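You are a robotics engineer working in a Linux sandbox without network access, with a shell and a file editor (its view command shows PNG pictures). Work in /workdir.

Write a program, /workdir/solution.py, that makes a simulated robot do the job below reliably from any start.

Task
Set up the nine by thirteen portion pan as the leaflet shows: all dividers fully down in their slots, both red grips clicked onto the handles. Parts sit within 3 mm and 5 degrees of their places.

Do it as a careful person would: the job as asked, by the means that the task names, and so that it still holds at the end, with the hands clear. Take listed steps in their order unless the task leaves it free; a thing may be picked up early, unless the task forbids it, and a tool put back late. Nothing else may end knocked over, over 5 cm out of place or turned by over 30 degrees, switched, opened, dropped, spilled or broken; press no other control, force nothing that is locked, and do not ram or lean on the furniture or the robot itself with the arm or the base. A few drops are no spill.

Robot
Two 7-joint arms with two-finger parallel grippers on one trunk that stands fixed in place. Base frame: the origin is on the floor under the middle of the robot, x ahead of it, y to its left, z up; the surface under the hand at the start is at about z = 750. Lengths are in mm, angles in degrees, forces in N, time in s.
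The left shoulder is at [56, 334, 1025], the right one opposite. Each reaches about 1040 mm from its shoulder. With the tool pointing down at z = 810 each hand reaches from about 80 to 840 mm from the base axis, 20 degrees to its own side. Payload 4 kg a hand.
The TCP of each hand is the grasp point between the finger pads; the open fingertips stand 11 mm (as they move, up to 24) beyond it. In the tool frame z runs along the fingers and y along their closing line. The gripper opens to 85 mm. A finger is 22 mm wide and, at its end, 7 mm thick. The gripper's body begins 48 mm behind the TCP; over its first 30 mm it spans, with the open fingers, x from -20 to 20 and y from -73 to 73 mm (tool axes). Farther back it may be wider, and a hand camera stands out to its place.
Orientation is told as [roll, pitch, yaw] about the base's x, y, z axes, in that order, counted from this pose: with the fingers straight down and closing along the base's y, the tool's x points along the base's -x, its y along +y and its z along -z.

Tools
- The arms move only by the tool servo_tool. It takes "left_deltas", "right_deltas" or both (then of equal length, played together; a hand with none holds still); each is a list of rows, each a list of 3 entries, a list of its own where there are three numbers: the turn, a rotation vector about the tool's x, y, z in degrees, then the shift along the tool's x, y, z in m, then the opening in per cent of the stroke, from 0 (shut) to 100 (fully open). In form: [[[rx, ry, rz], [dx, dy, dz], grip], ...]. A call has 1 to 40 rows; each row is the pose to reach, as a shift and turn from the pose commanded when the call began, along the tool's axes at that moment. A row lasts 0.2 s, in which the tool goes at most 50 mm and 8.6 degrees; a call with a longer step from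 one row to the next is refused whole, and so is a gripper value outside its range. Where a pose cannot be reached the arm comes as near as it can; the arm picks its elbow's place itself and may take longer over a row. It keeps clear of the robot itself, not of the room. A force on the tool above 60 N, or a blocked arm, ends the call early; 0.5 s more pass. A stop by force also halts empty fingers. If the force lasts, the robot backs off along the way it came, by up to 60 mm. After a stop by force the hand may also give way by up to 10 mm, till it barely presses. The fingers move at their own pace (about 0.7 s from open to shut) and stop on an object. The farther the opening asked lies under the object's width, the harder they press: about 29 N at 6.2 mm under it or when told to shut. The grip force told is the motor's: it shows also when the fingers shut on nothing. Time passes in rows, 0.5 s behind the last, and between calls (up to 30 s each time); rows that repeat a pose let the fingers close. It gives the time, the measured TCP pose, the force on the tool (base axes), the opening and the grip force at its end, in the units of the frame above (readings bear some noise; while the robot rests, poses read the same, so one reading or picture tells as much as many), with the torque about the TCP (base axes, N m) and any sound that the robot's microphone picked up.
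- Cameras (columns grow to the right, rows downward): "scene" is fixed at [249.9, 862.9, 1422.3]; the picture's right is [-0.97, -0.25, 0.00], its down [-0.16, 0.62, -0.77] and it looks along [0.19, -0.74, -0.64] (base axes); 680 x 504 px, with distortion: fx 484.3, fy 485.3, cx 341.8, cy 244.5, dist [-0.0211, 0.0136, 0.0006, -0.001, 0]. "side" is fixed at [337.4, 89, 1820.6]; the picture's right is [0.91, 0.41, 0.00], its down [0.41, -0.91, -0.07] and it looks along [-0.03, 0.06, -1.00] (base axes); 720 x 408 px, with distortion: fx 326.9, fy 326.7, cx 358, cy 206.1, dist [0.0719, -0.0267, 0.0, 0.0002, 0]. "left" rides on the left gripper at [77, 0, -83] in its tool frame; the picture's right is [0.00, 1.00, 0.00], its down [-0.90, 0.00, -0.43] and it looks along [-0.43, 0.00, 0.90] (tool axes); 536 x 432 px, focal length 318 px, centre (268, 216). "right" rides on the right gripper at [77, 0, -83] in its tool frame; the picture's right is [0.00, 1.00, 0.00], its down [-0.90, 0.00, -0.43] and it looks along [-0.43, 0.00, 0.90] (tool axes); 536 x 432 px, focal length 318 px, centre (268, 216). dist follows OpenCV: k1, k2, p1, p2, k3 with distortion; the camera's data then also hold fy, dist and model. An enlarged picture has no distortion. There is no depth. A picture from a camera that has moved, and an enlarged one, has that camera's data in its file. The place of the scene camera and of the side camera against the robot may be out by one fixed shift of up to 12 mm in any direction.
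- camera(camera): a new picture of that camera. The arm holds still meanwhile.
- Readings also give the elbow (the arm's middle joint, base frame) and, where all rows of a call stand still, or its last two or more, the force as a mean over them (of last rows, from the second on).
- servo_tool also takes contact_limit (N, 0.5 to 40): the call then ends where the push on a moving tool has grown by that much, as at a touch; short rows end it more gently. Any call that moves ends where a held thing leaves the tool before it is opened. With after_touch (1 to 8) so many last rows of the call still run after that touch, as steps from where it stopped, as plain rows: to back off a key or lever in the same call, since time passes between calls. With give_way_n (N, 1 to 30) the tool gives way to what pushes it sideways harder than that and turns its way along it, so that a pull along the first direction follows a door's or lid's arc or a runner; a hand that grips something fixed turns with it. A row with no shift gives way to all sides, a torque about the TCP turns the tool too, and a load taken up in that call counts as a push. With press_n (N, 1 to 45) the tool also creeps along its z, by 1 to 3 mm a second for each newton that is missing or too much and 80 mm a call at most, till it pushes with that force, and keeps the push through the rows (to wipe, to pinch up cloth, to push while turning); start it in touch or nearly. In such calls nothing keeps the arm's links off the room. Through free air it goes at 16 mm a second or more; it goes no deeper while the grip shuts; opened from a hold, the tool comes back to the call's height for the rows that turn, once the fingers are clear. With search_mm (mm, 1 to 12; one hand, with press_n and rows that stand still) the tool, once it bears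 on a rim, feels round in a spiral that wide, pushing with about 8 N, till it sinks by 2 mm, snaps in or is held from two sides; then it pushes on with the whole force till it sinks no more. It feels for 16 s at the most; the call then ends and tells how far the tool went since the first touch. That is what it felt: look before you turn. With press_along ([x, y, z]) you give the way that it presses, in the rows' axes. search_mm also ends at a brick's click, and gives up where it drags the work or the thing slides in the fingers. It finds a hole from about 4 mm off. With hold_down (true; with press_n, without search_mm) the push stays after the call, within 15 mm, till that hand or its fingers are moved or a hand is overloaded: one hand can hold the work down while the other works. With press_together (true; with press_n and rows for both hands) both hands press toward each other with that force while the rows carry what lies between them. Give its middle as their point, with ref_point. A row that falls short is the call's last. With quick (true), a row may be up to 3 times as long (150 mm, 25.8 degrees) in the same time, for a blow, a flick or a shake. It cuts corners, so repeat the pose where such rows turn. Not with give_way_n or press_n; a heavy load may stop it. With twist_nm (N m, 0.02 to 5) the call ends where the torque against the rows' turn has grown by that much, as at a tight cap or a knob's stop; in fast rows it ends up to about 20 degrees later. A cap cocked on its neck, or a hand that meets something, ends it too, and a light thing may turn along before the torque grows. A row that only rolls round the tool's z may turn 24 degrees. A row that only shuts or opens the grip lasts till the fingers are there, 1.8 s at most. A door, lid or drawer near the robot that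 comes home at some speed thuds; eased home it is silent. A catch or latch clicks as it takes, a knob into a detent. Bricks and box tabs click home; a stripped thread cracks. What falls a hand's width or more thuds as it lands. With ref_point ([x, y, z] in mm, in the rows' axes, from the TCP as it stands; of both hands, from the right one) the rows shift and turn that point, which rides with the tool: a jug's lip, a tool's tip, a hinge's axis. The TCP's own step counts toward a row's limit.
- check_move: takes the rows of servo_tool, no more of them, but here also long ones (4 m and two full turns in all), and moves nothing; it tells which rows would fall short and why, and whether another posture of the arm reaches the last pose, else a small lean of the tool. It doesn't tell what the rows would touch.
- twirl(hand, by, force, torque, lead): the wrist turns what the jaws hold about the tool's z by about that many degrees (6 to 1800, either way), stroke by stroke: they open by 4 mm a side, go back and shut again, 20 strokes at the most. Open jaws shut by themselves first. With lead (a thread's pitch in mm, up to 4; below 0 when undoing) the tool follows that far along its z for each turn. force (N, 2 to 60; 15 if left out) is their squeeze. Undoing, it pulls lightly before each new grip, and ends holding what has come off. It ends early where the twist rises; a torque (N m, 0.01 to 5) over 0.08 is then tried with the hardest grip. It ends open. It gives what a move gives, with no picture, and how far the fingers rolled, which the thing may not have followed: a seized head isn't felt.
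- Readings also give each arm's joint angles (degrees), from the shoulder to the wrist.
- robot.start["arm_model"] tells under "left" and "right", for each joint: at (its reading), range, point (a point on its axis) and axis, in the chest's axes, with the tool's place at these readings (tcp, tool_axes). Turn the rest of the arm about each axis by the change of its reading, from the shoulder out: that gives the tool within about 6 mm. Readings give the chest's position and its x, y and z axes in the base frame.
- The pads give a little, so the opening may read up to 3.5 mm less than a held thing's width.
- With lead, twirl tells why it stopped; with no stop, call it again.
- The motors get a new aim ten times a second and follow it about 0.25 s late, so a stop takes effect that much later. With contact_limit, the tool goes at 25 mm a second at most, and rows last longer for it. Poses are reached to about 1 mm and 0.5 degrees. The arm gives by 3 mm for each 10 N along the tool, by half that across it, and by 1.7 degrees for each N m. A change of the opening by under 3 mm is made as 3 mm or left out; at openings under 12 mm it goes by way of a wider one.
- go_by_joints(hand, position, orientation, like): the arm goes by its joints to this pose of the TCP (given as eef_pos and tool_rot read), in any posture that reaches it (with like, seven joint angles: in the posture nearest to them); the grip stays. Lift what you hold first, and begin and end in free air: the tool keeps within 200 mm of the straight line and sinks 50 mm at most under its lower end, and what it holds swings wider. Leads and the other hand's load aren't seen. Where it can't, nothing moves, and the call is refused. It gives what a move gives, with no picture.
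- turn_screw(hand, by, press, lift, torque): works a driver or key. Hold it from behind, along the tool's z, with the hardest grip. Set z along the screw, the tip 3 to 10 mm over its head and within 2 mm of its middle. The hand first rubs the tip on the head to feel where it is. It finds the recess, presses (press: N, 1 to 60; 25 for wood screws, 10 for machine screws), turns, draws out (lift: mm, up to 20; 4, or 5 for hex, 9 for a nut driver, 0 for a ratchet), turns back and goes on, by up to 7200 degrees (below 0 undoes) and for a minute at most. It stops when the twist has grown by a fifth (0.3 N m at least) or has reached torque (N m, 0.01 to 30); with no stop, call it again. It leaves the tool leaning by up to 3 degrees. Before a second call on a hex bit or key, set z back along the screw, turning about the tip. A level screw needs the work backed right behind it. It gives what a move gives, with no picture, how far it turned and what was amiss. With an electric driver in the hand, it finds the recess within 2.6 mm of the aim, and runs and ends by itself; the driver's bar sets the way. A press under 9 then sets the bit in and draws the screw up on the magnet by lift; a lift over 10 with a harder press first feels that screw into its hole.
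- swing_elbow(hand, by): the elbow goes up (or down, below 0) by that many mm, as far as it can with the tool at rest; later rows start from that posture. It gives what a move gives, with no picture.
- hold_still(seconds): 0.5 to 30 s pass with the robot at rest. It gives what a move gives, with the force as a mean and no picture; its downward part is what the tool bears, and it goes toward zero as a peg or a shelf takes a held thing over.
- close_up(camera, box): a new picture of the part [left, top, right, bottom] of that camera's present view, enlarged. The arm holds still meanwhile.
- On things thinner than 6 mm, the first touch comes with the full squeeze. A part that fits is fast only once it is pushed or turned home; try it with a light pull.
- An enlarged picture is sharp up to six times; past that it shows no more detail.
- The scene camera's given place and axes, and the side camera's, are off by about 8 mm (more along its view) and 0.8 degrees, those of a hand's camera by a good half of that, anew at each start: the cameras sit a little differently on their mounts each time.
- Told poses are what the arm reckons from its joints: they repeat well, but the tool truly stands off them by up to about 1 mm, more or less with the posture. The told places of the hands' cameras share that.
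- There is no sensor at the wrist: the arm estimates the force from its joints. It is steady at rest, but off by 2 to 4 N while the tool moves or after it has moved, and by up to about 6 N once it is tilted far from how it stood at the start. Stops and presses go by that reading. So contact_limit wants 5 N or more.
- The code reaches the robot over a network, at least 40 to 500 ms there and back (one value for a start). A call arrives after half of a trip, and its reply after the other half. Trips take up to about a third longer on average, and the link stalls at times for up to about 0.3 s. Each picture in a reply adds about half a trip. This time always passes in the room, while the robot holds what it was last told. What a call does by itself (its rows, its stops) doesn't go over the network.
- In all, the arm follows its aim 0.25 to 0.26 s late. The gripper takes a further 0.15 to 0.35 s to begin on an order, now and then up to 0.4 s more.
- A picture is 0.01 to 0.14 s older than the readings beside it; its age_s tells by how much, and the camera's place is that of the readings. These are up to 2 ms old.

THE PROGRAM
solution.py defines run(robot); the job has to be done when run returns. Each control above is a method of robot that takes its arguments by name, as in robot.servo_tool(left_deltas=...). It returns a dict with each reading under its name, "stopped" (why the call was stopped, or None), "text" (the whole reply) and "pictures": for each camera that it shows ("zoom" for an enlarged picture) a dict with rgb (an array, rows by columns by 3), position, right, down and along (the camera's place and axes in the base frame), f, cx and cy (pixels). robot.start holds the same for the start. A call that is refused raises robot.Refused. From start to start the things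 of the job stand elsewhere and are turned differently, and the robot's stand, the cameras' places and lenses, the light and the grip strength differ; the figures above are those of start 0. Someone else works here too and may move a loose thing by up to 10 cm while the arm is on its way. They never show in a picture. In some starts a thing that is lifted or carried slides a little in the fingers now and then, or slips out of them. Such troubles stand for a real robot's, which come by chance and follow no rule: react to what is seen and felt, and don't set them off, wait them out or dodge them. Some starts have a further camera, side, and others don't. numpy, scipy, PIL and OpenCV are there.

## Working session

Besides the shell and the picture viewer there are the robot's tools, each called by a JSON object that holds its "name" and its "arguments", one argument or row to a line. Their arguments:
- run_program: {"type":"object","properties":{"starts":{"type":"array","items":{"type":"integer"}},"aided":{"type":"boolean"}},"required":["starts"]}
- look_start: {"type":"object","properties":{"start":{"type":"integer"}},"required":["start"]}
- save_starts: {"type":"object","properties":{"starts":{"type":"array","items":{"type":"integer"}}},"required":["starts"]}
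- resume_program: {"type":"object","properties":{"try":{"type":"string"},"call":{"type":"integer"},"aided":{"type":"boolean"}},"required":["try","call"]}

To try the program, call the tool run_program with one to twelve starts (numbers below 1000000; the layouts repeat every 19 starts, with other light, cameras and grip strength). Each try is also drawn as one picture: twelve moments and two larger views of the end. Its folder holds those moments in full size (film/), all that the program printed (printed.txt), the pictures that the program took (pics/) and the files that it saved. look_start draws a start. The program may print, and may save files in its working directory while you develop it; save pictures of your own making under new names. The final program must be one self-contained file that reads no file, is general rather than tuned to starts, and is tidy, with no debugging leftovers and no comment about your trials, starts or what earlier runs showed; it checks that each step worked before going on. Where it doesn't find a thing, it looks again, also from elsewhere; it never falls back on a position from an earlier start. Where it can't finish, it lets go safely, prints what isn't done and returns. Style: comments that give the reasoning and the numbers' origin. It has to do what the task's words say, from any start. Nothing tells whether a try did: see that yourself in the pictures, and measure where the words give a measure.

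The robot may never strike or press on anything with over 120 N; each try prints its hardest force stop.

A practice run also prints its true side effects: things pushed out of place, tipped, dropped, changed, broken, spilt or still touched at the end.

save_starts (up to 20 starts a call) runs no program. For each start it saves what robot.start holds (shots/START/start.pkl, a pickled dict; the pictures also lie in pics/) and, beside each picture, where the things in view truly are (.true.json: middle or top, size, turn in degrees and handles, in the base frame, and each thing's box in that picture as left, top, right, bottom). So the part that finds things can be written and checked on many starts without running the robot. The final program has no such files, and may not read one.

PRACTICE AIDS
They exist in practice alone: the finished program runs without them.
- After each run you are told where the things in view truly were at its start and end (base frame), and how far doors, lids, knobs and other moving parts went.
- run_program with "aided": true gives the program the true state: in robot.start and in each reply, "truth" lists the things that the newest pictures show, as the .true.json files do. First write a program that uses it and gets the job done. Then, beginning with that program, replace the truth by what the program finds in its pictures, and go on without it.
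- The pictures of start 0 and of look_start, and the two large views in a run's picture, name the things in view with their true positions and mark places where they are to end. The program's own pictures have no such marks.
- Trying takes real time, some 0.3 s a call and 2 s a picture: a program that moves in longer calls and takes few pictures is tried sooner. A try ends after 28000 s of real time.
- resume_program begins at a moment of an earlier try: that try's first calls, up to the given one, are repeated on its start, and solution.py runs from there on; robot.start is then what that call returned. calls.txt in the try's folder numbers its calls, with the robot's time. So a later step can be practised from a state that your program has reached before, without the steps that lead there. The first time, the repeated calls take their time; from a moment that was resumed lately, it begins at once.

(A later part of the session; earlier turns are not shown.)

```bash
cd /workdir; cat src/b_motion.py
```

```text
# ---------------------------------------------------------------- the arms

TOOL_DOWN = np.diag([-1.0, 1.0, -1.0])  # the tool's axes at roll, pitch, yaw = 0
CAMERA_AT = np.array([77.0, 0, -83.0])  # in the tool's frame
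CAMERA_LEAN = 25.5                      # from the tool's z towards the fingers
STROKE = 85.0
WRIST_BACK = 310.0                      # from the TCP back to the wrist's middle (arm_model)
SPAN = (275.0, 705.0)                   # shoulder to wrist that the elbow's range allows
UPPER_ARM, FOREARM = 421.0, 314.0
TRAVEL_Z = 930.0                        # empty fingers are well over all the parts here
# Balls that enclose hand and wrist: x, y, z in the tool's frame, and radius.
HAND_BALLS = np.array([[0, 32, -5, 28], [0, -32, -5, 28], [0, 48, -65, 32], [0, -48, -65, 32], [77, 0, -95, 32],
                       [0, 0, -120, 62], [0, 0, -180, 70], [0, 0, -245, 55], [0, 0, -310, 55]], float)


def pointing(yaw, tilt=0):
    """Tool axes: fingers down, then leaned by tilt towards the camera's side."""
    return turn(UP * yaw) @ turn(Y * tilt) @ TOOL_DOWN


def tip_length(width):
    """How far the fingertips stand beyond the TCP (felt on the board at these openings)."""
    return np.interp(width, [0, 16, 30, 46, 56, 66, 85], [24, 24.4, 23.7, 21.6, 19.7, 17.6, 11])


class Link:
    """Makes the calls and keeps the newest readings, which both hands share."""

    def __init__(self, robot):
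        self.robot, self.reply = robot, robot.start

    def __call__(self, control, **arguments):
        try:
            reply = getattr(self.robot, control)(**arguments)
        except self.robot.Refused as refusal:
            raise Trouble(f"{control} was refused: {refusal}")
        if "left_eef_pos" in reply:
            self.reply = reply
        return reply


class Hand:
    def __init__(self, link, name):
        self.link, self.name = link, name
        self.side = 1 if name == "left" else -1
        self.shoulder = np.array([60.0, 330.0 * self.side, 1025.0])
        self.offset = np.zeros(3)     # brings this arm's told places into line with the other's
        self.aim = self.pose          # the commanded pose, from which the rows count
        self.opening = STROKE         # the commanded opening
        self.holding = False
        self.other = None
        self.lens = np.zeros(7)       # the camera's mounting error, see View

    @property
    def pose(self):
        reply = self.link.reply
        R = Rotation.from_euler("xyz", reply[self.name + "_tool_rot"], degrees=True).as_matrix()
        return frame(reply[self.name + "_eef_pos"] + self.offset, R @ TOOL_DOWN)

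    @property
    def width(self):
        return self.link.reply[self.name + "_grip_width"]

    @property
    def force(self):
        return np.array(self.link.reply[self.name + "_wrist_force"])

    def to_wrist(self, T):
        return T[:3, 3] - WRIST_BACK * T[:3, 2] - self.shoulder

    def roll(self, T):
        """The last joint's angle at T, with the elbow up; its range is +-175."""
        z = T[:3, 2]
        axis = np.cross(z, -UP)
        upright = turn(unit(axis) * np.degrees(np.arctan2(norm(axis), -z[2])))
        yaw = bearing(-upright @ T[:3, 0])
        return wrap(180 + self.side * (bearing(self.to_wrist(T)) - yaw))

    def strain(self, *poses):
        """By how much (mm or degrees) the worst of the poses is out of easy reach; 0 if none is."""
        spans = [norm(self.to_wrist(T)) for T in poses]
        rolls = [abs(self.roll(T)) for T in poses]
        return max(0, SPAN[0] - min(spans), max(spans) - SPAN[1], max(rolls) - 160)

    def balls(self, T=None):
        """Balls that enclose the arm as it stands, or as it would at T with the elbow up."""
        pose = self.pose if T is None else T
        reach = self.to_wrist(pose)
        if T is None:
            elbow = np.array(self.link.reply[self.name + "_elbow"])
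        else:
            along = min((UPPER_ARM ** 2 - FOREARM ** 2 + reach @ reach) / (2 * norm(reach)), UPPER_ARM)
            square = unit(np.cross(np.cross(reach, UP), reach))
            elbow = self.shoulder + along * unit(reach) + np.sqrt(UPPER_ARM ** 2 - along ** 2) * square
        arm = np.r_[np.linspace(self.shoulder, elbow, 7), np.linspace(elbow, self.shoulder + reach, 6)]
        return np.r_[put(pose, HAND_BALLS[:, :3]), arm], np.r_[HAND_BALLS[:, 3], np.full(len(arm), 55)]

    def room(self, poses, other_at=None):
        """The least distance from the other arm over these poses."""
        theirs, their_radii = self.other.balls(other_at)
        return min((norm(mine[:, None] - theirs) - radii[:, None] - their_radii).min()
                   for mine, radii in map(self.balls, poses))

    def row(self, T):
        step = inv(self.aim) @ T
        return [turn_vector(step[:3, :3]).tolist(), (step[:3, 3] / 1000).tolist(),
                float(np.clip(self.opening / STROKE * 100, 0, 100))]

    def line(self, start, goal, step, swing):
        """Poses along the straight way, at most step mm and swing degrees apart."""
        distance, angle = gap(start, goal)
        count = int(max(1, np.ceil(distance / step), np.ceil(angle / swing)))
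        by = turn_vector(start[:3, :3].T @ goal[:3, :3])
        return [frame(start[:3, 3] + (goal[:3, 3] - start[:3, 3]) * k / count,
                      start[:3, :3] @ turn(by * k / count)) for k in range(1, count + 1)]

    def path(self, goals, step=40, swing=8):
        way = [self.aim]
        for goal in goals:
            way += self.line(way[-1], goal, step, swing)
        return way[1:]

    def can_reach(self, *poses):
        rows = [self.row(T) for T in poses]
        return "fall short" not in self.link("check_move", **{self.name + "_deltas": rows})["text"]

    def move(self, *goals, opening=None, step=40, swing=8, rest=0, **options):
        """Goes through the goals in straight lines. False if it was stopped or fell short."""
        if opening is not None:
            self.opening = opening
        way = self.path(goals or [self.aim], step, swing)
        way += way[-1:] * rest
        for first in range(0, len(way), 40):
            part = way[first:first + 40]
            reply = self.link("servo_tool", **{self.name + "_deltas": [self.row(T) for T in part]}, **options)
            distance, angle = gap(part[-1], self.pose)
            # A hand that pushes gives way by 0.3 mm a newton without having fallen short.
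            there = not reply["stopped"] and distance < 3 + 0.35 * norm(self.force) and angle < 2.5
            self.aim = part[-1] if there and "press_n" not in options else self.pose
            self.check_hold(reply)
            if not there and "press_n" not in options:
                return False
        return True

    def check_hold(self, reply):
        if self.holding and (self.width < 0.8 or "left the tool" in (reply["stopped"] or "")):
            self.holding = False
            raise Dropped(f"the part slipped out of the {self.name} hand")

    def go(self, *goals, **options):
        """A move through free air, which has to arrive."""
        if not self.move(*goals, **options) and not self.move(goals[-1], **options):
            raise Trouble(f"the {self.name} hand did not get to {np.round(goals[-1][:3, 3])}")

    def route(self, start, goal):
        """Poses from start to goal that keep the wrist's roll inside its range."""
        way = self.line(start, goal, 60, 20)
        rolls = np.array([self.roll(T) for T in [start] + way])
        if np.abs(np.diff(rolls)).max() < 180:
            return [goal]
        # The short way round crosses the joint's stop: go through the middle of its range.
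        middle = (start[:3, 3] + goal[:3, 3]) / 2
        yaw = bearing(middle - self.shoulder) + 180
        return [frame(middle, pointing(yaw + self.side * -share * rolls[end]))
                for end, share in ((0, 0.4), (-1, 0.4))] + [goal]

    def travel(self, goal, height=TRAVEL_Z, **options):
        """Up to the height at least, across, and down to the goal."""
        start = shifted(self.aim, UP * max(0, height - self.aim[2, 3]))
        end = shifted(goal, UP * max(0, height - goal[2, 3]))
        way = [start] + self.route(start, end) + [goal]
        way = [T for T, before in zip(way, [self.aim] + way) if max(gap(T, before)) > 0.01] or [goal]
        # The robot doesn't keep one arm off the other.
        if self.room(self.path(way)) < min(20, self.room([self.aim]) - 5):
            if self.other.holding or gap(self.other.aim, self.other.home)[0] < 5:
                raise Trouble(f"the other arm is in the way of the {self.name} one")
            self.other.park()
        self.go(*way, **options)

    def by_joints(self, goal):
        """To the goal in the plain elbow-up posture for which roll() holds."""
        like = [-bearing(self.to_wrist(goal)) * self.side, 20, 0, 90, 0, 70, self.roll(goal)]
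        angles = Rotation.from_matrix(goal[:3, :3] @ TOOL_DOWN).as_euler("xyz", degrees=True)
        reply = self.link("go_by_joints", hand=self.name, position=goal[:3, 3].tolist(),
                          orientation=angles.tolist(), like=[float(q) for q in like])
        self.aim = goal if gap(goal, self.pose)[0] < 3 else self.pose
        self.check_hold(reply)

    @property
    def home(self):
        """Beside the work, before the hand's own shoulder, out of the other arm's way."""
        return frame([400, 450 * self.side, 1060], pointing(180))

    def park(self):
        if gap(self.aim, self.home)[0] > 5:
            self.travel(self.home)

    def eye_pose(self, position, yaw, lean=0):
        """Tool pose with the camera at the position, looking lean degrees from straight down."""
        R = pointing(yaw, CAMERA_LEAN - lean)
        return frame(position - R @ CAMERA_AT, R)

    def picture(self, box=None):
        if box is None:
            reply = self.link("camera", camera=self.name)
            return View(reply["pictures"][self.name], self)
        reply = self.link("close_up", camera=self.name, box=[int(v) for v in box])
        return View(reply["pictures"]["zoom"], self)
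```

```bash
cd /workdir; cat src/c_view.py
```

```text
# ---------------------------------------------------------------- pictures

class View:
    """A hand camera's picture, with the camera's place.

    hand.lens corrects the told camera: a shift and a turn in its own axes, and
    the focal length in per cent.
    """

    def __init__(self, picture, hand):
        self.hand = hand
        self.rgb = picture["rgb"].astype(np.float32)
        axes = np.array([picture["right"], picture["down"], picture["along"]]).T
        self.told = frame(picture["position"], Rotation.from_matrix(axes).as_matrix())
        self.f = picture["f"]
        self.centre = np.array([picture["cx"], picture["cy"]]) - 0.5  # pixel middles are whole numbers here
        self.size = np.array(self.rgb.shape[1::-1])
        self.warmth = self.rgb[..., 0] - self.rgb[..., 2]  # wood is warm, pan and steel are not
        # Edge strengths are taken on the root of the brightness, which evens out the grain.
        root = cv2.GaussianBlur(np.sqrt(self.rgb + 4), (0, 0), 0.8)
        self.slopes = np.dstack([cv2.Sobel(root, -1, 1, 0, scale=1 / 8), cv2.Sobel(root, -1, 0, 1, scale=1 / 8)])
        self.open = np.ones(self.rgb.shape[:2], np.uint8)
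        self.hide(hand, 6)

    def cover(self, corners):
        """Takes what a convex thing with these corners covers out of the picture."""
        local = put(inv(self.camera()), corners)
        if local[:, 2].max() > 5:
            pixels = self.centre + self.f * local[:, :2] / np.maximum(local[:, 2:], 5)
            hull = cv2.convexHull(np.clip(pixels, -2e4, 2e4).astype(np.int32))
            cv2.fillConvexPoly(self.open, hull, 0)
            cv2.polylines(self.open, [hull], True, 0, 7)
        return self

    def hide(self, hand, count=None):
        for piece in gripper_pieces(hand.width)[:count]:
            self.cover(put(hand.pose, piece))
        return self

    def without(self, corners):
        view = copy.copy(self)
        view.open = self.open.copy()
        return view.cover(corners)

    def camera(self, lens=None):
        return nudged(shifted(self.told, self.hand.offset), self.hand.lens if lens is None else lens)

    @property
    def eye(self):
        return self.camera()[:3, 3]

    def focal(self, lens=None):
        return self.f * (1 + (self.hand.lens if lens is None else lens)[6] / 100)

    def pixels(self, points, lens=None):
        local = put(inv(self.camera(lens)), points)
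        return self.centre + self.focal(lens) * local[..., :2] / np.maximum(local[..., 2:], 1)

    def rays(self, pixels):
        flat = (np.asarray(pixels) - self.centre) / self.focal()
        return unit(np.concatenate([flat, np.ones_like(flat[..., :1])], -1) @ self.camera()[:3, :3].T)

    def on_level(self, pixels, z):
        rays = self.rays(pixels)
        return self.eye + rays * ((z - self.eye[2]) / np.minimum(rays[..., 2:], -1e-3))

    def shows(self, pixels):
        inside = ((pixels > 2) & (pixels < self.size - 3)).all(-1)
        u, v = np.moveaxis(np.clip(pixels + 0.5, 0, self.size - 1).astype(int), -1, 0)
        return inside & (self.open[v, u] > 0)

    def normals(self, points, tangents):
        """The pixels of points on edges, and unit vectors across these edges in the picture."""
        pixels = self.pixels(points)
        along = unit(self.pixels(points + tangents) - pixels)
        return pixels, np.stack([along[..., 1], -along[..., 0]], -1)

    def from_above(self, image, origin, shape, scale, z):
        """The image redrawn as a map of the level z (rows along x), and where that map is valid."""
        grid = np.stack(np.meshgrid(np.arange(shape[0]), np.arange(shape[1]), [0], indexing="ij"), -1)[:, :, 0]
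        pixels = self.pixels(grid * scale + [origin[0], origin[1], z])
        return sample(image, pixels), self.shows(pixels)


def sample(image, pixels):
    """The image's values at any array of pixel places, interpolated."""
    flat = pixels.reshape(-1, 2).astype(np.float32)
    rows = np.concatenate([flat, np.zeros((-len(flat) % 1024, 2), np.float32)]).reshape(-1, 1024, 2)
    values = cv2.remap(image, rows, None, cv2.INTER_LINEAR, borderMode=cv2.BORDER_REPLICATE)
    return values.reshape(-1, *image.shape[2:])[:len(flat)].reshape(*pixels.shape[:-1], *image.shape[2:])


def peaks(profiles, offsets):
    """Place and height of each row's maximum; the height is 0 where that lies at the row's end."""
    rows, best = np.arange(len(profiles)), profiles.argmax(1)
    k = np.clip(best, 1, len(offsets) - 2)
    a, b, c = profiles[rows, k - 1], profiles[rows, k], profiles[rows, k + 1]
    place = offsets[k] + (offsets[1] - offsets[0]) * np.clip(0.5 * (a - c) / np.minimum(a - 2 * b + c, -1e-9), -1, 1)
    return place, np.where(k == best, b, 0)


# ---------------------------------------------------------------- the pan

def rim_samples():
    """Points on the rim's middle line and the outward direction at each, in the pan's frame."""
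    points, outward = [], []
    for axis, side in itertools.product((0, 1), (-1, 1)):
        reach = RIM[1 - axis] - 14  # short of the rounded corners
        for along in np.linspace(-reach, reach, int(reach / 3)):
            outward.append(np.eye(3)[axis] * side)
            points.append(outward[-1] * RIM[axis] + np.eye(3)[1 - axis] * along + UP * (RIM_TOP - 1.5))
    return np.array(points), np.array(outward)


RIM_POINTS, RIM_OUTWARD = rim_samples()


class RimEdges:
    """Where a picture shows the step from the dark pan to the wood, near the rim of a guessed pose."""

    def __init__(self, view, pan, reach):
        eye = put(inv(pan), view.eye)
        tangents = np.cross(UP, RIM_OUTWARD)
        # The rim is round, so its outline lies beside its middle line, square to the line of sight.
        aside = unit(np.cross(tangents, eye - RIM_POINTS))
        points = RIM_POINTS + 1.3 * aside
        pixels, normals = view.normals(put(pan, points), tangents @ pan[:3, :3].T)
        normals *= np.sign(((view.pixels(put(pan, points + aside)) - pixels) * normals).sum(1))[:, None]
        offsets = np.arange(-reach - 3, reach + 3.01, 0.5)
        along = np.stack([-normals[:, 1], normals[:, 0]], 1)[:, None, None] * np.arange(-2, 3)[:, None]
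        places = pixels[:, None, None] + offsets[:, None, None] * normals[:, None, None] + along
        rise = ndimage.gaussian_filter1d(sample(view.warmth, places).mean(2), 1.5, axis=1, order=1) * 2
        place, height = peaks(rise[:, 6:-6], offsets[6:-6])
        # A wall that is seen from outside mirrors the wood and has no such step.
        expected = view.shows(pixels) & (((eye - RIM_POINTS) * RIM_OUTWARD).sum(1) < 25)
        found = expected & (height > 3)
        self.view, self.expected = view, expected.sum()
        self.points, self.outward = points[found], RIM_OUTWARD[found]
        self.pixels, self.normals = (pixels + place[:, None] * normals)[found], normals[found]

    def misses(self, pan, lens=None):
        return ((self.view.pixels(put(pan, self.points), lens) - self.pixels) * self.normals).sum(1)


def slid(pose, d):
    """The pose moved by d = (x, y, yaw) in its own level."""
    return pose @ level([d[0], d[1], 0], d[2])


def solve(residuals, count):
    return least_squares(residuals, np.zeros(count), loss="soft_l1", f_scale=0.3, max_nfev=12).x


def fit_pan(view, guess, reach=8):
    """The pan's pose in this picture, or None if its rim is not near the guess."""
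    pan = guess
    for span in (reach, 3, 2):
        edges = RimEdges(view, pan, span)
        if len(edges.points) < 20:
            return None
        # A side that is not in view leaves the guess as it is.
        pan = slid(pan, solve(lambda d: np.r_[edges.misses(slid(pan, d)), 0.15 * d], 3))
    good = np.abs(RimEdges(view, pan, 2).misses(pan)) < 0.7
    return pan if good.sum() > max(20, 0.4 * edges.expected) else None


def search_pan(view):
    """A rough pose of the pan: the rectangle of its size that is cool inside and warm all round."""
    scale, origin, shape = 3.0, np.array([100.0, -600.0]), (290, 420)
    hue = view.warmth / (view.rgb[..., 0] + view.rgb[..., 2] + 20)
    warm, valid = view.from_above(np.clip(hue, 0.05, 0.25) / 0.2, origin, shape, scale, BOARD_Z + RIM_TOP)
    best = (0.0, None)
    for yaw in range(-60, 61, 2):
        sides = []
        for outward in (X, -X, Y, -Y):
            middle = RIM_POINTS[RIM_OUTWARD @ outward > 0][::2]
            steps = np.zeros(shape, np.float32)
            pad = 80
            padded, seen = np.pad(warm, pad), np.pad(valid, pad)
            for point in middle:
                (a, b), (c, d) = (np.rint((turn(UP * yaw) @ (point + outward * k))[:2] / scale).astype(int) + pad
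                                  for k in (7, -5))
                outer, inner = np.s_[a:a + shape[0], b:b + shape[1]], np.s_[c:c + shape[0], d:d + shape[1]]
                steps += (padded[outer] - padded[inner]) * (seen[outer] & seen[inner])
            sides.append(steps / len(middle))
        score = np.sort(sides, 0)[1:3].mean(0) + np.mean(sides, 0)  # one side may be hidden
        if score.max() > best[0]:
            cell = np.unravel_index(score.argmax(), shape)
            best = (score.max(), level([*(origin + scale * np.array(cell)), BOARD_Z], yaw))
    return best[1] if best[0] > 0.6 else None


def calibrate(hand, views, pan):
    """Fits the hand's lens to several views of the rim, and returns the pan's pose.

    The priors: the mount is off by some 5 mm and 0.5 degrees, and each single
    reading of the arm by some 0.3 mm and 0.06 degrees.
    """
    mount = 0.3 / np.array([3, 3, 8, 0.5, 0.5, 0.5, 0.3])
    reading = 0.3 / np.array([0.3, 0.3, 0.3, 0.06, 0.06, 0.06])
    own = np.zeros((len(views), 6))
    for reach in (16, 10, 5, 3, 3):
        edges = [RimEdges(view, pan, reach) for view in views]

        def residuals(d):
            lens, each = hand.lens + d[3:10], own + d[10:].reshape(-1, 6)
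            misses = [e.misses(slid(pan, d), lens + np.r_[extra, 0]) for e, extra in zip(edges, each)]
            return np.concatenate(misses + [mount * lens, (reading * each).ravel()])

        d = solve(residuals, 10 + own.size)
        pan, hand.lens, own = slid(pan, d), hand.lens + d[3:10], own + d[10:].reshape(-1, 6)
    if any(fit_pan(view, pan, 3) is None for view in views):
        raise Trouble(f"the {hand.name} camera's views of the pan do not agree")
    return pan
```

```bash
cd /workdir; cat src/d_plates.py
```

```text
# ---------------------------------------------------------------- the dividers
# The dividers mirror what is round them, so only their edges can be relied on.

def variants(pose, steps):
    """The pose, nudged by each row of steps."""
    moves = np.tile(np.eye(4), (len(steps), 1, 1))
    moves[:, :3, 3] = steps[:, :3]
    moves[:, :3, :3] = Rotation.from_rotvec(steps[:, 3:], degrees=True).as_matrix()
    return pose @ moves


def grid(*axes):
    return np.array(list(itertools.product(*axes)), float)


def span(low, high, step):
    return np.arange(low, high + step / 2, step)


def edge_strength(view, pixels, along):
    """0 to 1: how plainly an edge runs through each pixel in that direction; grain gives about 0.1."""
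    slopes = sample(view.slopes, pixels)
    across = norm(slopes[..., :3] * along[..., 1:] - slopes[..., 3:] * along[..., :1])
    other = norm(slopes[..., :3] * along[..., :1] + slopes[..., 3:] * along[..., 1:])
    clear = np.maximum(across - other, 0)
    return clear / (clear + 0.3)


def outline_support(kind, poses, view, chosen):
    """For each pose and chosen point of the outline: the edge strength there, and its weight."""
    local = (inv(view.camera()) @ poses).astype(np.float32)
    R, t = local[:, :3, :3].transpose(0, 2, 1), local[:, None, :3, 3]
    outward = kind.outward[chosen].astype(np.float32)
    points = kind.points[chosen].astype(np.float32) @ R + t
    tangents = np.cross(outward, Y).astype(np.float32) @ R
    to_face = -HALF_THICK * R[:, 1:2] * np.sign((R[:, 1:2] * t).sum(-1, keepdims=True))
    along = unit(tangents[..., :2] * points[..., 2:] - points[..., :2] * tangents[..., 2:])
    near, far = (np.float32(view.focal()) * p[..., :2] / np.maximum(p[..., 2:], 1) + view.centre.astype(np.float32)
                 for p in (points + to_face, points - to_face))
    # Where the 2 mm rim of the sheet faces the camera, it shows a second edge.
    rim_shows = ((outward @ R) * points).sum(-1) < 0
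    strength = edge_strength(view, near, along)
    strength = np.where(rim_shows, (strength + edge_strength(view, far, along)) / 2, strength)
    return strength, view.shows(near)


def match(kind, poses, views, chosen=None):
    """How well the outline fits the views at each pose; the long and the cross edges count alike."""
    if chosen is None:
        return (match(kind, poses, views, kind.lengthwise) + match(kind, poses, views, ~kind.lengthwise)) / 2
    scores = []
    for first in range(0, len(poses), 2000):
        found = [outline_support(kind, poses[first:first + 2000], view, chosen) for view in views]
        total = sum((strength * seen).sum(1) for strength, seen in found)
        count = sum(seen.sum(1) for _, seen in found)
        scores.append(total / np.maximum(count, 0.4 * len(kind.points[chosen]) * len(views)))
    return np.concatenate(scores)


def refine(kind, pose, views, spread, rounds=10, count=120):
    """Climbs to the best match near the pose; spread is the first step size in its six freedoms."""
    random = np.random.default_rng(0)
    middle, cloud = np.zeros(6), random.normal(size=(count, 6)) * spread
    for _ in range(rounds):
        steps = middle + cloud
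        steps[0] = middle
        # Of equal matches, the one nearer to the given pose wins.
        scores = match(kind, variants(pose, steps), views) - 0.002 * ((steps / np.maximum(spread, 1e-6)) ** 2).sum(1)
        best = steps[np.argsort(-scores)[:count // 8]]
        cloud = random.normal(size=(count, len(best))) @ (best - middle) / np.sqrt(len(best))
        middle = best.mean(0)
    pose = nudged(pose, middle)
    return pose, match(kind, pose[None], views)[0]


def polish(kind, pose, views, doubt, chosen=slice(None)):
    """Fits the outline to the edges within two pixels; doubt is how far the pose may be off."""
    points, outward, d = kind.points[chosen], kind.outward[chosen], np.zeros(6)
    offsets = span(-2.5, 2.5, 0.25)
    for _ in range(3):
        at, edges = nudged(pose, d), []
        for view in views:
            eye = put(inv(at), view.eye)
            face, rim_shows = Y * HALF_THICK * np.sign(eye[1]), ((eye - points) * outward).sum(1) > 0
            local = np.r_[points + face, points[rim_shows] - face]
            tangents = np.cross(np.r_[outward, outward[rim_shows]], Y)
            pixels, normals = view.normals(put(at, local), tangents @ at[:3, :3].T)
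            slopes = sample(view.slopes, pixels[:, None] + offsets[:, None] * normals[:, None])
            across = norm(slopes[..., :3] * normals[:, None, :1] + slopes[..., 3:] * normals[:, None, 1:])
            place, height = peaks(across * np.exp(-offsets ** 2 / 12), offsets)
            weight = view.shows(pixels) * np.clip(height - 0.15, 0, 0.6) / 0.6
            edges.append((view, local, pixels + place[:, None] * normals, normals, weight))

        def residuals(step):
            moved = nudged(pose, d + step)
            return np.concatenate([((view.pixels(put(moved, local)) - pixels) * normals).sum(1) * weight
                                   for view, local, pixels, normals, weight in edges] + [0.6 * (d + step) / doubt])

        d = d + least_squares(residuals, np.zeros(6), loss="cauchy", f_scale=0.5, max_nfev=8).x
    return nudged(pose, d)


def leaders(steps, scores, apart, count):
    """Indices of the best steps that differ from each other by more than apart."""
    chosen = []
    for k in np.argsort(-scores)[:4000]:
        if all((np.abs(steps[k] - steps[j]) > apart).any() for j in chosen):
            chosen.append(k)
            if len(chosen) == count:
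                break
    return chosen


def fit_in_plane(kind, guess, views, slide=8, sink=10, pivot=6):
    """A divider whose plane is known, as in the fingers or in a slot: its pose and the match."""
    swing = np.degrees(0.8 / kind.half)  # moves the ends by less than a pixel
    steps = grid([0], [0], span(-sink, sink, 0.7), [0], span(-pivot, pivot, swing), [0])
    scores = match(kind, variants(guess, steps), views, kind.lengthwise)
    tries, chosen = [], slice(None) if slide else kind.lengthwise
    for k in leaders(steps, scores, [1, 1, 2, 1, 3 * swing, 1], 6):
        poses = variants(nudged(guess, steps[k]), grid(span(-slide, slide, 0.5), *[[0]] * 5))
        totals = match(kind, poses, views, None if slide else chosen)
        tries.append((totals.max(), poses[totals.argmax()]))
    tries.sort(key=lambda item: -item[0])
    fits = np.array([polish(kind, pose, views, np.array([2, 0.5, 2, 0.3, 1, 0.05]), chosen) for _, pose in tries[:3]])
    scores = match(kind, fits, views, None if slide else chosen)
    return fits[scores.argmax()], scores.max()


def standing(view, kind, pan):
    """Poses of the dividers of this kind that stand upright outside the pan, nearest to it first.

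    From above, their top edges mirror the ceiling: thin lines that are much bluer than the wood.
    """
    size = 620
    origin = view.on_level(view.centre, RACK_TOP)[:2] - size / 2
    cool = cv2.GaussianBlur(view.rgb[..., 2] - 0.5 * view.rgb[..., 0], (0, 0), 0.6)  # about 0 on wood
    ridge = cv2.morphologyEx(cool, cv2.MORPH_TOPHAT, np.ones((7, 7), np.uint8))
    lines, valid = view.from_above(np.clip(ridge / 16 - 0.3, 0, 1), origin, (size, size), 1.0, RACK_TOP)
    lines *= valid
    outline = put(pan, np.array([[1, 1, 0], [1, -1, 0], [-1, -1, 0], [-1, 1, 0]]) * [RIM[0] + 8, RIM[1] + 8, 0])
    cv2.fillConvexPoly(lines, np.rint(outline[:, 1::-1] - origin[::-1]).astype(np.int32), 0)
    end, found = int(kind.half) - 2, []
    for yaw in span(-40, 40, 0.8):
        turned = cv2.warpAffine(lines, cv2.getRotationMatrix2D((size / 2, size / 2), -yaw, 1), (size, size))
        # The line has to be there all along, and to stop at both ends.
        whole, piece = cv2.blur(turned, (3, 2 * end + 1)), cv2.blur(turned, (3, 21))
        ends = [np.roll(piece, s * (end - 10), 0) - np.roll(piece, s * (end + 11), 0) for s in (-1, 1)]
        score = np.minimum(np.minimum(*ends), whole) * 0.5 + (sum(ends) + 2 * whole) / 8
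        best = score.max(0)
        for column in np.flatnonzero((best > 0.62) & (best == ndimage.maximum_filter1d(best, 15))):
            place = turn(UP * yaw) @ [score[:, column].argmax() - size / 2, column - size / 2, 0]
            found.append((best[column], level(place + [*(origin + size / 2), RACK_TOP - HALF_HEIGHT], yaw)))
    poses = []
    for _, pose in sorted(found, key=lambda item: -item[0]):
        if all(abs(put(inv(other), pose[:3, 3])[1]) > 12 for other in poses):
            poses.append(pose)
    return sorted(poses, key=lambda pose: abs(put(inv(pose), pan[:3, 3])[1]))
```

```bash
cd /workdir; cat src/g_job.py src/dev.py; cat rp.py off.py replay.py
```

```text
# ---------------------------------------------------------------- the job

HALF_TURN = level([0, 0, 0], 180)
CARRY = 75.0    # over the seat: the lower edge clears the rim by 25 mm, enough if it slides in the fingers
ENTRY = 54.0    # the lower edge is 4 mm over the rim
ENGAGED = 38.0  # the ends are in the slots' mouths


def by_top(along, lean, facing, depth=22):
    """The tool's pose, in a divider's frame, for a hold on its faces from the top edge."""
    R = pointing(180 if facing > 0 else 0, lean)
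    return frame(np.array([along, 0, HALF_HEIGHT - depth]) - R[:, 2] * tip_length(2), R)


class Job:
    def __init__(self, robot):
        self.link = Link(robot)
        self.left, self.right = self.hands = Hand(self.link, "left"), Hand(self.link, "right")
        self.left.other, self.right.other = self.right, self.left
        self.pan = None
        self.racked = {LONG: [], SHORT: []}
        self.seated = []

    # ---- looking

    def look(self, hand, position, yaw=180, lean=0):
        """A picture from about that place; the camera comes nearer to the shoulder if it must."""
        position = np.array(position, float)
        while hand.strain(hand.eye_pose(position, yaw, lean)) and norm(hand.to_wrist(hand.eye_pose(position, yaw, lean))) > SPAN[1]:
            position -= 10 * unit(hand.to_wrist(hand.eye_pose(position, yaw, lean)))
        hand.travel(hand.eye_pose(position, yaw, lean), opening=STROKE, rest=1)
        return hand.picture().hide(hand.other)

    def find_pan(self, hand):
        for position in ([540, 80, 1300], [460, 250, 1300], [460, -100, 1300], [660, 80, 1300]):
            view = self.look(hand, position)
            pan = search_pan(view)
            if pan is not None:
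                return pan
        raise Trouble("the pan was not found")

    def survey(self):
        # From the start the hands may stand close together, so the outer one leaves first.
        for hand in sorted(self.hands, key=lambda h: -h.side * h.aim[1, 3]):
            hand.by_joints(hand.home)
        self.pan = self.find_pan(self.left)
        for hand in self.hands:
            # Turning about the vertical shows the mount's shift, moving sideways its roll.
            s = hand.side
            places = (([20, 130 * s, 380], 180, 0), ([50, 40 * s, 300], 180, 15), ([-20, -90 * s, 380], 180, 0),
                      ([-30, 20 * s, 370], 135 * s, 0), ([-30, 0, 350], 90 * s, 0))
            views = [self.look(hand, self.pan[:3, 3] + place, yaw, lean) for place, yaw, lean in places]
            pan = calibrate(hand, views, self.pan)
            print(hand.name, "lens", hand.lens, pan[:2, 3], bearing(pan[:3, 0]))
            if hand is self.left:
                self.pan = pan
            else:
                hand.offset = (self.pan - pan)[:3, 3]
                hand.aim = shifted(hand.aim, hand.offset)

    def check_pan(self, hand):
        """Measures the pan anew from above, for it may have been moved."""
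        for _ in range(3):
            view = self.look(hand, put(self.pan, [-30, 30 * hand.side, 380]))
            pan = fit_pan(view, self.pan)
            if pan is not None:
                print("pan moved", (inv(self.pan) @ pan)[:2, 3], round(bearing((inv(self.pan) @ pan)[:3, 0]), 2))
                self.pan = pan
                return view
            self.pan = self.find_pan(hand)
        raise Trouble("the pan's rim could not be measured")

    def look_at_rack(self, hand, kind):
        side = 1 if kind is LONG else -1
        places = [put(self.pan, [x, y * side, 0]) for x, y in ((-70, 300), (-70, 430), (60, 330), (-70, -300))]
        for place in [pose[:3, 3] for pose in self.racked[kind][:1]] + places:
            view = self.look(hand, [place[0] - 10, place[1], RACK_TOP + 330])
            found = standing(view, kind, self.pan)
            if found:
                self.racked[kind] = [refine(kind, pose, [view], np.array([0.3, 0.6, 0.1, 0.1, 0.05, 0.2]), 5)[0]
                                     for pose in found]
                return
        raise Trouble(f"no {kind.name} divider was found")

    def post(self, holder, holder_at, plate):
        """Where the other hand's camera watches a divider from: broadside, 35 degrees off the vertical.

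        From there the top edge is bright, and no other edge of the pan lines up with it.
        """
        watcher, options = holder.other, []
        for end, side, slant in itertools.product((np.eye(4), HALF_TURN), (-35, 35), (0, -10, 10, -20, 20)):
            above = watcher.eye_pose(UP * 380, 180)
            pose = plate @ end @ frame(UP * HALF_HEIGHT, turn(X * side) @ turn(Y * slant)) @ above
            crowded = max(0, 30 - watcher.room([pose], holder_at))
            cost = watcher.strain(pose) + crowded + 0.3 * abs(slant) + 0.02 * gap(pose, watcher.aim)[1]
            options.append((cost, pose))
        cost, pose = min(options, key=lambda item: item[0])
        print("post cost", round(cost, 1), pose[:3, 3], "room", round(watcher.room([pose], holder_at)))
        return pose

    def watch(self, holder, kind, guess, **ranges):
        """The pose of a divider in or over its slot, from an enlarged picture of each half."""
        watcher, views = holder.other, []
        camera = watcher.pose @ frame(CAMERA_AT, turn(-Y * CAMERA_LEAN) @ turn(UP * 90))
        for end in (-1, 1):
            local = put(inv(camera) @ guess, [[end * x, 0, z] for x in (25, kind.half + 30) for z in (-50, 35)])
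            pixels = np.array([268, 216]) + 318 * local[:, :2] / local[:, 2:]
            middle, half = (pixels.max(0) + pixels.min(0)) / 2, np.ptp(pixels, axis=0).max() / 2 * np.array([1.24, 1])
            middle = np.clip(middle, half, np.array([536, 432]) - half)
            views.append(watcher.picture(np.r_[middle - half, middle + half]).hide(holder))
        plate, score = fit_in_plane(kind, guess, views, **ranges)
        # The same pictures show the walls at its ends; measuring from them cancels the camera's errors.
        along = guess[:3, 0]
        misses = []
        for view in views:
            edges = RimEdges(view.without(put(plate, kind.corners)), self.pan, 8)
            ends = np.abs(edges.outward @ self.pan[:3, :3].T @ along) > 0.9
            if ends.sum() > 8:
                here, there = edges.misses(self.pan)[ends], edges.misses(shifted(self.pan, along))[ends]
                misses.append(np.median(here / (here - there)))
        D = inv(guess) @ plate
        print("watch", D[:3, 3], turn_vector(D[:3, :3]), round(score, 2), "rim", np.array(misses))
        return shifted(plate, -along * np.mean(misses or [0])), score

    # ---- dividers

    def plan_pick(self, kind, plate, slot):
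        """The hand, its hold on the divider and the seat (end for end or not) that are easiest."""
        options = []
        for hand, along, lean, facing, seat in itertools.product(
                self.hands, [0] if kind is LONG else [-28.6, 28.6], range(0, 26, 5), (1, -1), (slot, slot @ HALF_TURN)):
            hold = by_top(along, lean, facing)
            poses = [shifted(T @ hold, UP * z) for T in (plate, seat) for z in (0, 110)]
            swing = gap(plate, seat)[1]
            crossing = abs(hand.roll(poses[0]) - hand.roll(poses[2])) > 180
            cost = (10 * hand.strain(*poses) + 0.3 * lean + 0.2 * swing + 100 * crossing + 0.03 * abs(hand.roll(poses[2]))
                    + 0.03 * abs(hand.roll(poses[0])) + 20 * (hand.side * (plate[1, 3] - self.pan[1, 3]) < 0) + (along * facing > 0))
            options.append((cost, hand, hold, seat))
        return min(options, key=lambda item: item[0])[1:]

    def take(self, hand, kind, plate, hold):
        """Takes a standing divider by its top edge, and lifts it clear."""
        hand.travel(shifted(plate @ hold, UP * 50), opening=16, rest=2)
        view = hand.picture()
        seen, score = refine(kind, plate, [view], np.array([0.1, 1.0, 0.1, 0.1, 0.05, 0.3]))
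        print("last look", (inv(plate) @ seen)[:3, 3], round(score, 2), match(kind, seen[None], [view], kind.lengthwise))
        if not hand.move(seen @ hold, step=10, contact_limit=8):
            hand.go(shifted(hand.aim, UP * 60))
            raise Trouble("the fingers met something on their way to the divider")
        hand.move(opening=0)
        if not 1 < hand.width < 4:
            hand.go(opening=16)
            hand.go(shifted(hand.aim, UP * 60))
            raise Trouble("the fingers missed the divider")
        hand.holding = True
        held = inv(hand.pose) @ seen
        hand.go(shifted(hand.aim, UP * (BOARD_Z + PAN_FLOOR + HALF_HEIGHT + CARRY - seen[2, 3])), step=15)
        return inv(hold)

    def insert(self, hand, kind, seat, held):
        """Lowers a held divider into its slot; held is its pose in the tool's frame."""
        def over(height):
            return shifted(seat, UP * height + seat[:3, 0] * bias) @ inv(held)

        def measure(**ranges):
            nonlocal held
            seen, score = self.watch(hand, kind, hand.pose @ held, **ranges)
            # The fingers fix the divider's plane; it can only have slid within that.
            change = inv(hand.pose @ held) @ seen
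            pivot = turn_vector(change[:3, :3])[1]
            held = nudged(held, np.r_[change[0, 3], 0, change[2, 3], 0, pivot, 0])
            return pivot

        bias = 0.0
        hand.travel(over(CARRY), height=0, step=30, swing=6, rest=1)
        hand.other.travel(self.post(hand, hand.aim, shifted(seat, UP * ENTRY)), opening=STROKE, rest=1)
        hand.picture()
        for _ in range(5):
            measure()
            hand.go(over(ENTRY), step=6, swing=1.5, rest=1)
            for _ in range(3):
                measure(slide=4, sink=6, pivot=3)
                error = inv(shifted(seat, UP * ENTRY + seat[:3, 0] * bias)) @ hand.pose @ held
                print("entry error", error[:3, 3], turn_vector(error[:3, :3]))
                if abs(error[0, 3]) < 0.6 and abs(turn_vector(error[:3, :3])[1]) < 0.6:
                    break
                hand.aim = shifted(hand.aim, 0.6 * (hand.pose - hand.aim)[:3, 3])
                hand.go(over(ENTRY), step=2, swing=1, rest=1)
            free = hand.move(shifted(hand.aim, UP * (ENGAGED - ENTRY)), step=2, rest=1, contact_limit=7)
            pivot = measure(slide=4, sink=8, pivot=7)
            if free and abs(pivot) < 1.2:
                break
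            print("CAUGHT", free, pivot)
            # An end that is caught on the rim stays up, so the divider stands too far towards it.
            bias += 0.8 * np.sign(pivot) * (abs(pivot) > 0.8)
            hand.go(shifted(hand.aim, UP * (CARRY - ENGAGED - 5)), step=8)
        else:
            raise Trouble("the divider does not enter its slot")
        drop = (hand.pose @ held)[2, 3] - seat[2, 3]
        hand.move(shifted(hand.aim, -UP * (drop - 5)), step=4, contact_limit=10)
        hand.move(shifted(hand.aim, -UP * ((hand.pose @ held)[2, 3] - seat[2, 3] + 2.5)), step=1, contact_limit=8)
        print("seat", (hand.pose @ held)[2, 3] - seat[2, 3])
        hand.holding = False
        hand.move(opening=16)
        hand.go(shifted(hand.aim, UP * 70), step=20)
        seen, score = self.watch(hand, kind, seat, slide=2)

    def fill(self, kind, slot):
        hand = self.left if kind is LONG else self.right
        if self.racked[kind]:
            hand = self.plan_pick(kind, self.racked[kind][0], self.pan @ slot)[0]
        self.check_pan(hand)
        self.look_at_rack(hand, kind)
        plate = self.racked[kind][0]
        hand, hold, seat = self.plan_pick(kind, plate, self.pan @ slot)
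        print("PICK", kind.name, hand.name, plate[:3, 3], len(self.racked[kind]))
        post = self.post(hand, shifted(seat @ hold, UP * ENTRY), shifted(seat, UP * ENTRY))
        way = hand.path([shifted(plate @ hold, UP * 110), shifted(seat @ hold, UP * CARRY)])
        if hand.room(way, post) > 25:
            hand.other.travel(post, opening=STROKE)
        held = self.take(hand, kind, plate, hold)
        self.racked[kind].pop(0)
        self.insert(hand, kind, seat, held)
        self.seated.append((kind, slot))


def run(robot):
    job = Job(robot)
    job.survey()
    for kind in (LONG, SHORT):
        for slot in kind.slots:
            job.fill(kind, slot)


# ======== development harness ========
import builtins, pickle, time, traceback
_LOG = open('log.txt', 'w')
def print(*a):
    builtins.print(*a, file=_LOG, flush=True)
np.set_printoptions(precision=1, suppress=True, linewidth=200)
class Spy:
    def __init__(s, robot):
        s.r = robot; s.start = robot.start; s.Refused = robot.Refused; s.n = 0; s.truth = robot.start.get('truth'); s.f = open('replies.pkl', 'wb'); s.hook = None
        pickle.dump(robot.start, s.f)
    def __getattr__(s, name):
        def call(**kw):
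            if s.hook: s.hook(s, name, kw)
            try: o = getattr(s.r, name)(**kw)
            except s.Refused as e:
                print('   REFUSED', name, e); pickle.dump(('refused', name, str(e)), s.f); raise
            s.n += 1
            keep = dict(o)
            if name not in ('camera', 'close_up'): keep['pictures'] = {}
            pickle.dump((s.n, name, kw, keep), s.f); s.f.flush()
            if o.get('truth') is not None and name in ('camera', 'close_up'): s.truth = o['truth']
            h = kw.get('hand') or kw.get('camera') or ('left' if 'left_deltas' in kw else 'right')
            extra = [l[:160] for l in o['text'].split('\n') if not l.startswith(('left', 'right', 'chest', 'time_s'))]
            if name in ('servo_tool', 'go_by_joints'):
                opt = {k: v for k, v in kw.items() if k in ('contact_limit', 'press_n', 'give_way_n')}
                print(f"   #{s.n} {o['time_s']:.0f}s {h[0]} {name[:2]}", np.array(o[h + '_eef_pos']), np.round(o[h + '_tool_rot']).astype(int), 'F', np.round(o[h + '_wrist_force']).astype(int), 'w', o[h + '_grip_width'], 'q', np.round(o[h + '_joint angles']).astype(int), opt or '', extra or '')
            elif name == 'check_move': print(f"   #{s.n} check {h[0]}", extra)
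            else: print(f"   #{s.n} {name} {h}", kw.get('box', ''), [l for l in extra if 'heard' in l] or '')
            return o
        return call
_run = run
SPY = None
def run(robot):
    global SPY
    SPY = Spy(robot); t = time.process_time()
    if 'dev_setup' in globals(): dev_setup(SPY)
    try: _run(SPY)
    except Exception: print(traceback.format_exc()); builtins.print(traceback.format_exc()[-600:])
    print('cpu', round(time.process_time() - t))
import pickle,numpy as np,cv2,sys,os
if os.path.exists('v/a.png'): os.remove('v/a.png')
def replies(d):
    f=open(f'runs/{d}/replies.pkl','rb'); start=pickle.load(f); out=[]
    while True:
        try: out.append(pickle.load(f))
        except EOFError: return start,out
def pics(d):
    last,R=replies(d); out={}
    for r in R:
        if r[0]=='refused': continue
        if 'left_eef_pos' in r[3]: last=r[3]
        if r[1] in('camera','close_up'): out[r[0]]=(r[2]['camera'],r[3]['pictures'].get('zoom') or r[3]['pictures'][r[2]['camera']],{**last,**r[3]})
    return out
def mont(ims,cols,out,W=536,names=None):
    o=[]
    for i,im in enumerate(ims):
        h=int(W*0.806); sc=min(W/im.shape[1],h/im.shape[0])
        im=cv2.resize(im,None,fx=sc,fy=sc,interpolation=cv2.INTER_AREA if sc<1 else cv2.INTER_CUBIC)
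        c=np.zeros((h,W,3),np.uint8); c[:im.shape[0],:im.shape[1]]=im[:h,:W]
        if names: cv2.putText(c,str(names[i]),(4,14),0,0.5,(0,255,255),1)
        o.append(c)
    while len(o)%cols: o.append(o[0]*0)
    cv2.imwrite(out,np.vstack([np.hstack(o[i:i+cols]) for i in range(0,len(o),cols)]))
if __name__=='__main__':
    ims=[];names=[]
    for a in sys.argv[3:]:
        d,ns=a.split(':'); P=pics(d)
        for n in (ns.split(',') if ns else P): ims.append(P[int(n)][1]['rgb'][...,::-1]); names.append(f'{d} {n}')
    mont(ims,int(sys.argv[1]),'v/a.png',int(sys.argv[2]),names)
import glob,pickle,sys,time,os
from rp import *
for f in ['a_head','a_parts','b_motion','c_view','d_plates','e_grips','f_plan']:
    if os.path.exists(f'src/{f}.py'): exec(compile(open(f'src/{f}.py').read(),f,'exec'))
np.set_printoptions(precision=2,suppress=True,linewidth=200)
class FakeHand:
    def __init__(s,name): s.name=name; s.lens=np.zeros(7); s.offset=np.zeros(3); s.side=1 if name=='left' else -1
def oldview(f,hands):
    d=pickle.load(open(f,'rb')); h=hands[d['hand']]; h.pose=frame(d['p']+h.offset,d['R']); h.width=d['w']; v=View(d['pic'],h); v.truth=d['truth']; v.tool=h.pose; return v
def newview(rec,hands):
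    name,pic,o=rec
    for n,h in hands.items():
        h.pose=frame(o[n+'_eef_pos']+h.offset,Rotation.from_euler('xyz',o[n+'_tool_rot'],degrees=True).as_matrix()@TOOL_DOWN); h.width=o[n+'_grip_width']
    v=View(pic,hands[name]); v.truth=o.get('truth'); v.tool=hands[name].pose; return v
def two(): return {n:FakeHand(n) for n in ('left','right')}
def xyy(T): return None if T is None else np.r_[T[:2,3],bearing(T[:3,0])]
def canvas(v,k=2,gam=.7):
    im=(255*(v.rgb[...,::-1]/255)**gam).astype(np.uint8); im[v.open==0]=im[v.open==0]//2+np.array([0,40,0],np.uint8); return cv2.resize(im,None,fx=k,fy=k,interpolation=cv2.INTER_CUBIC)
def dots(im,px,k=2,col=(0,0,255),r=1):
    for p in px:
        if abs(p).max()<5000: cv2.circle(im,tuple(np.round(((p+.5)*k-.5)*16).astype(int)),int(r*16),col,-1,cv2.LINE_AA,4)
def six(A,B): D=inv(A)@B; return np.r_[D[:3,3],turn_vector(D[:3,:3])]
def thaw(z):
    h=FakeHand(z['name']); h.lens=z['lens']; h.offset=z['offset']; h.pose=z['told']@frame([0,0,-900]); h.width=85
    v=View(dict(rgb=z['rgb'],position=z['told'][:3,3],right=z['told'][:3,0],down=z['told'][:3,1],along=z['told'][:3,2],f=z['f'],cx=z['centre'][0]+.5,cy=z['centre'][1]+.5),h); v.open=z['open']; return v
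"""Runs the built program against a recorded try; returns its namespace."""
from rp import *
import time
class Out(BaseException): pass
class Replay:
    class Refused(Exception): pass
    def __init__(s,d,upto=10**9): s.start,s.R=replies(d); s.i=0; s.n=0; s.upto=upto; s.truth=s.start.get('truth')
    def __getattr__(s,name):
        def call(**kw):
            if s.i>=len(s.R) or s.n>=s.upto: raise Out('end')
            r=s.R[s.i]; s.i+=1
            if r[0]=='refused': raise s.Refused(r[2])
            if r[1]!=name: raise Out(f'diverged at {r[0]}: {name} for {r[1]}')
            s.n=r[0]
            if r[3].get('truth') is not None and name in('camera','close_up'): s.truth=r[3]['truth']
            return r[3]
        return call
def load(d):
    src=open(f'runs/{d}/solution.py').read().split('# ======== development harness')[0]; ns={'print':lambda *a:None}; exec(compile(src,'sol','exec'),ns); return ns
def record(d,fn,upto=10**9):
    """arguments of every call of the top-level function fn in that try"""
    import copy
    ns=load(d); rob=Replay(d,upto); ns['SPY']=rob; calls=[]; f=ns[fn]
    def spy(*a,**k): r=f(*a,**k); calls.append((rob.n,a,k,r,rob.truth)); return r
    ns[fn]=spy
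    try: ns['run'](rob)
    except Out as e: print(e)
    except Exception as e: print('ended',repr(e))
    return ns,calls
def freeze(v):
    return dict(rgb=v.rgb.astype(np.uint8),told=v.told,f=v.f,centre=v.centre,open=v.open,lens=v.hand.lens,offset=v.hand.offset,name=v.hand.name)
```

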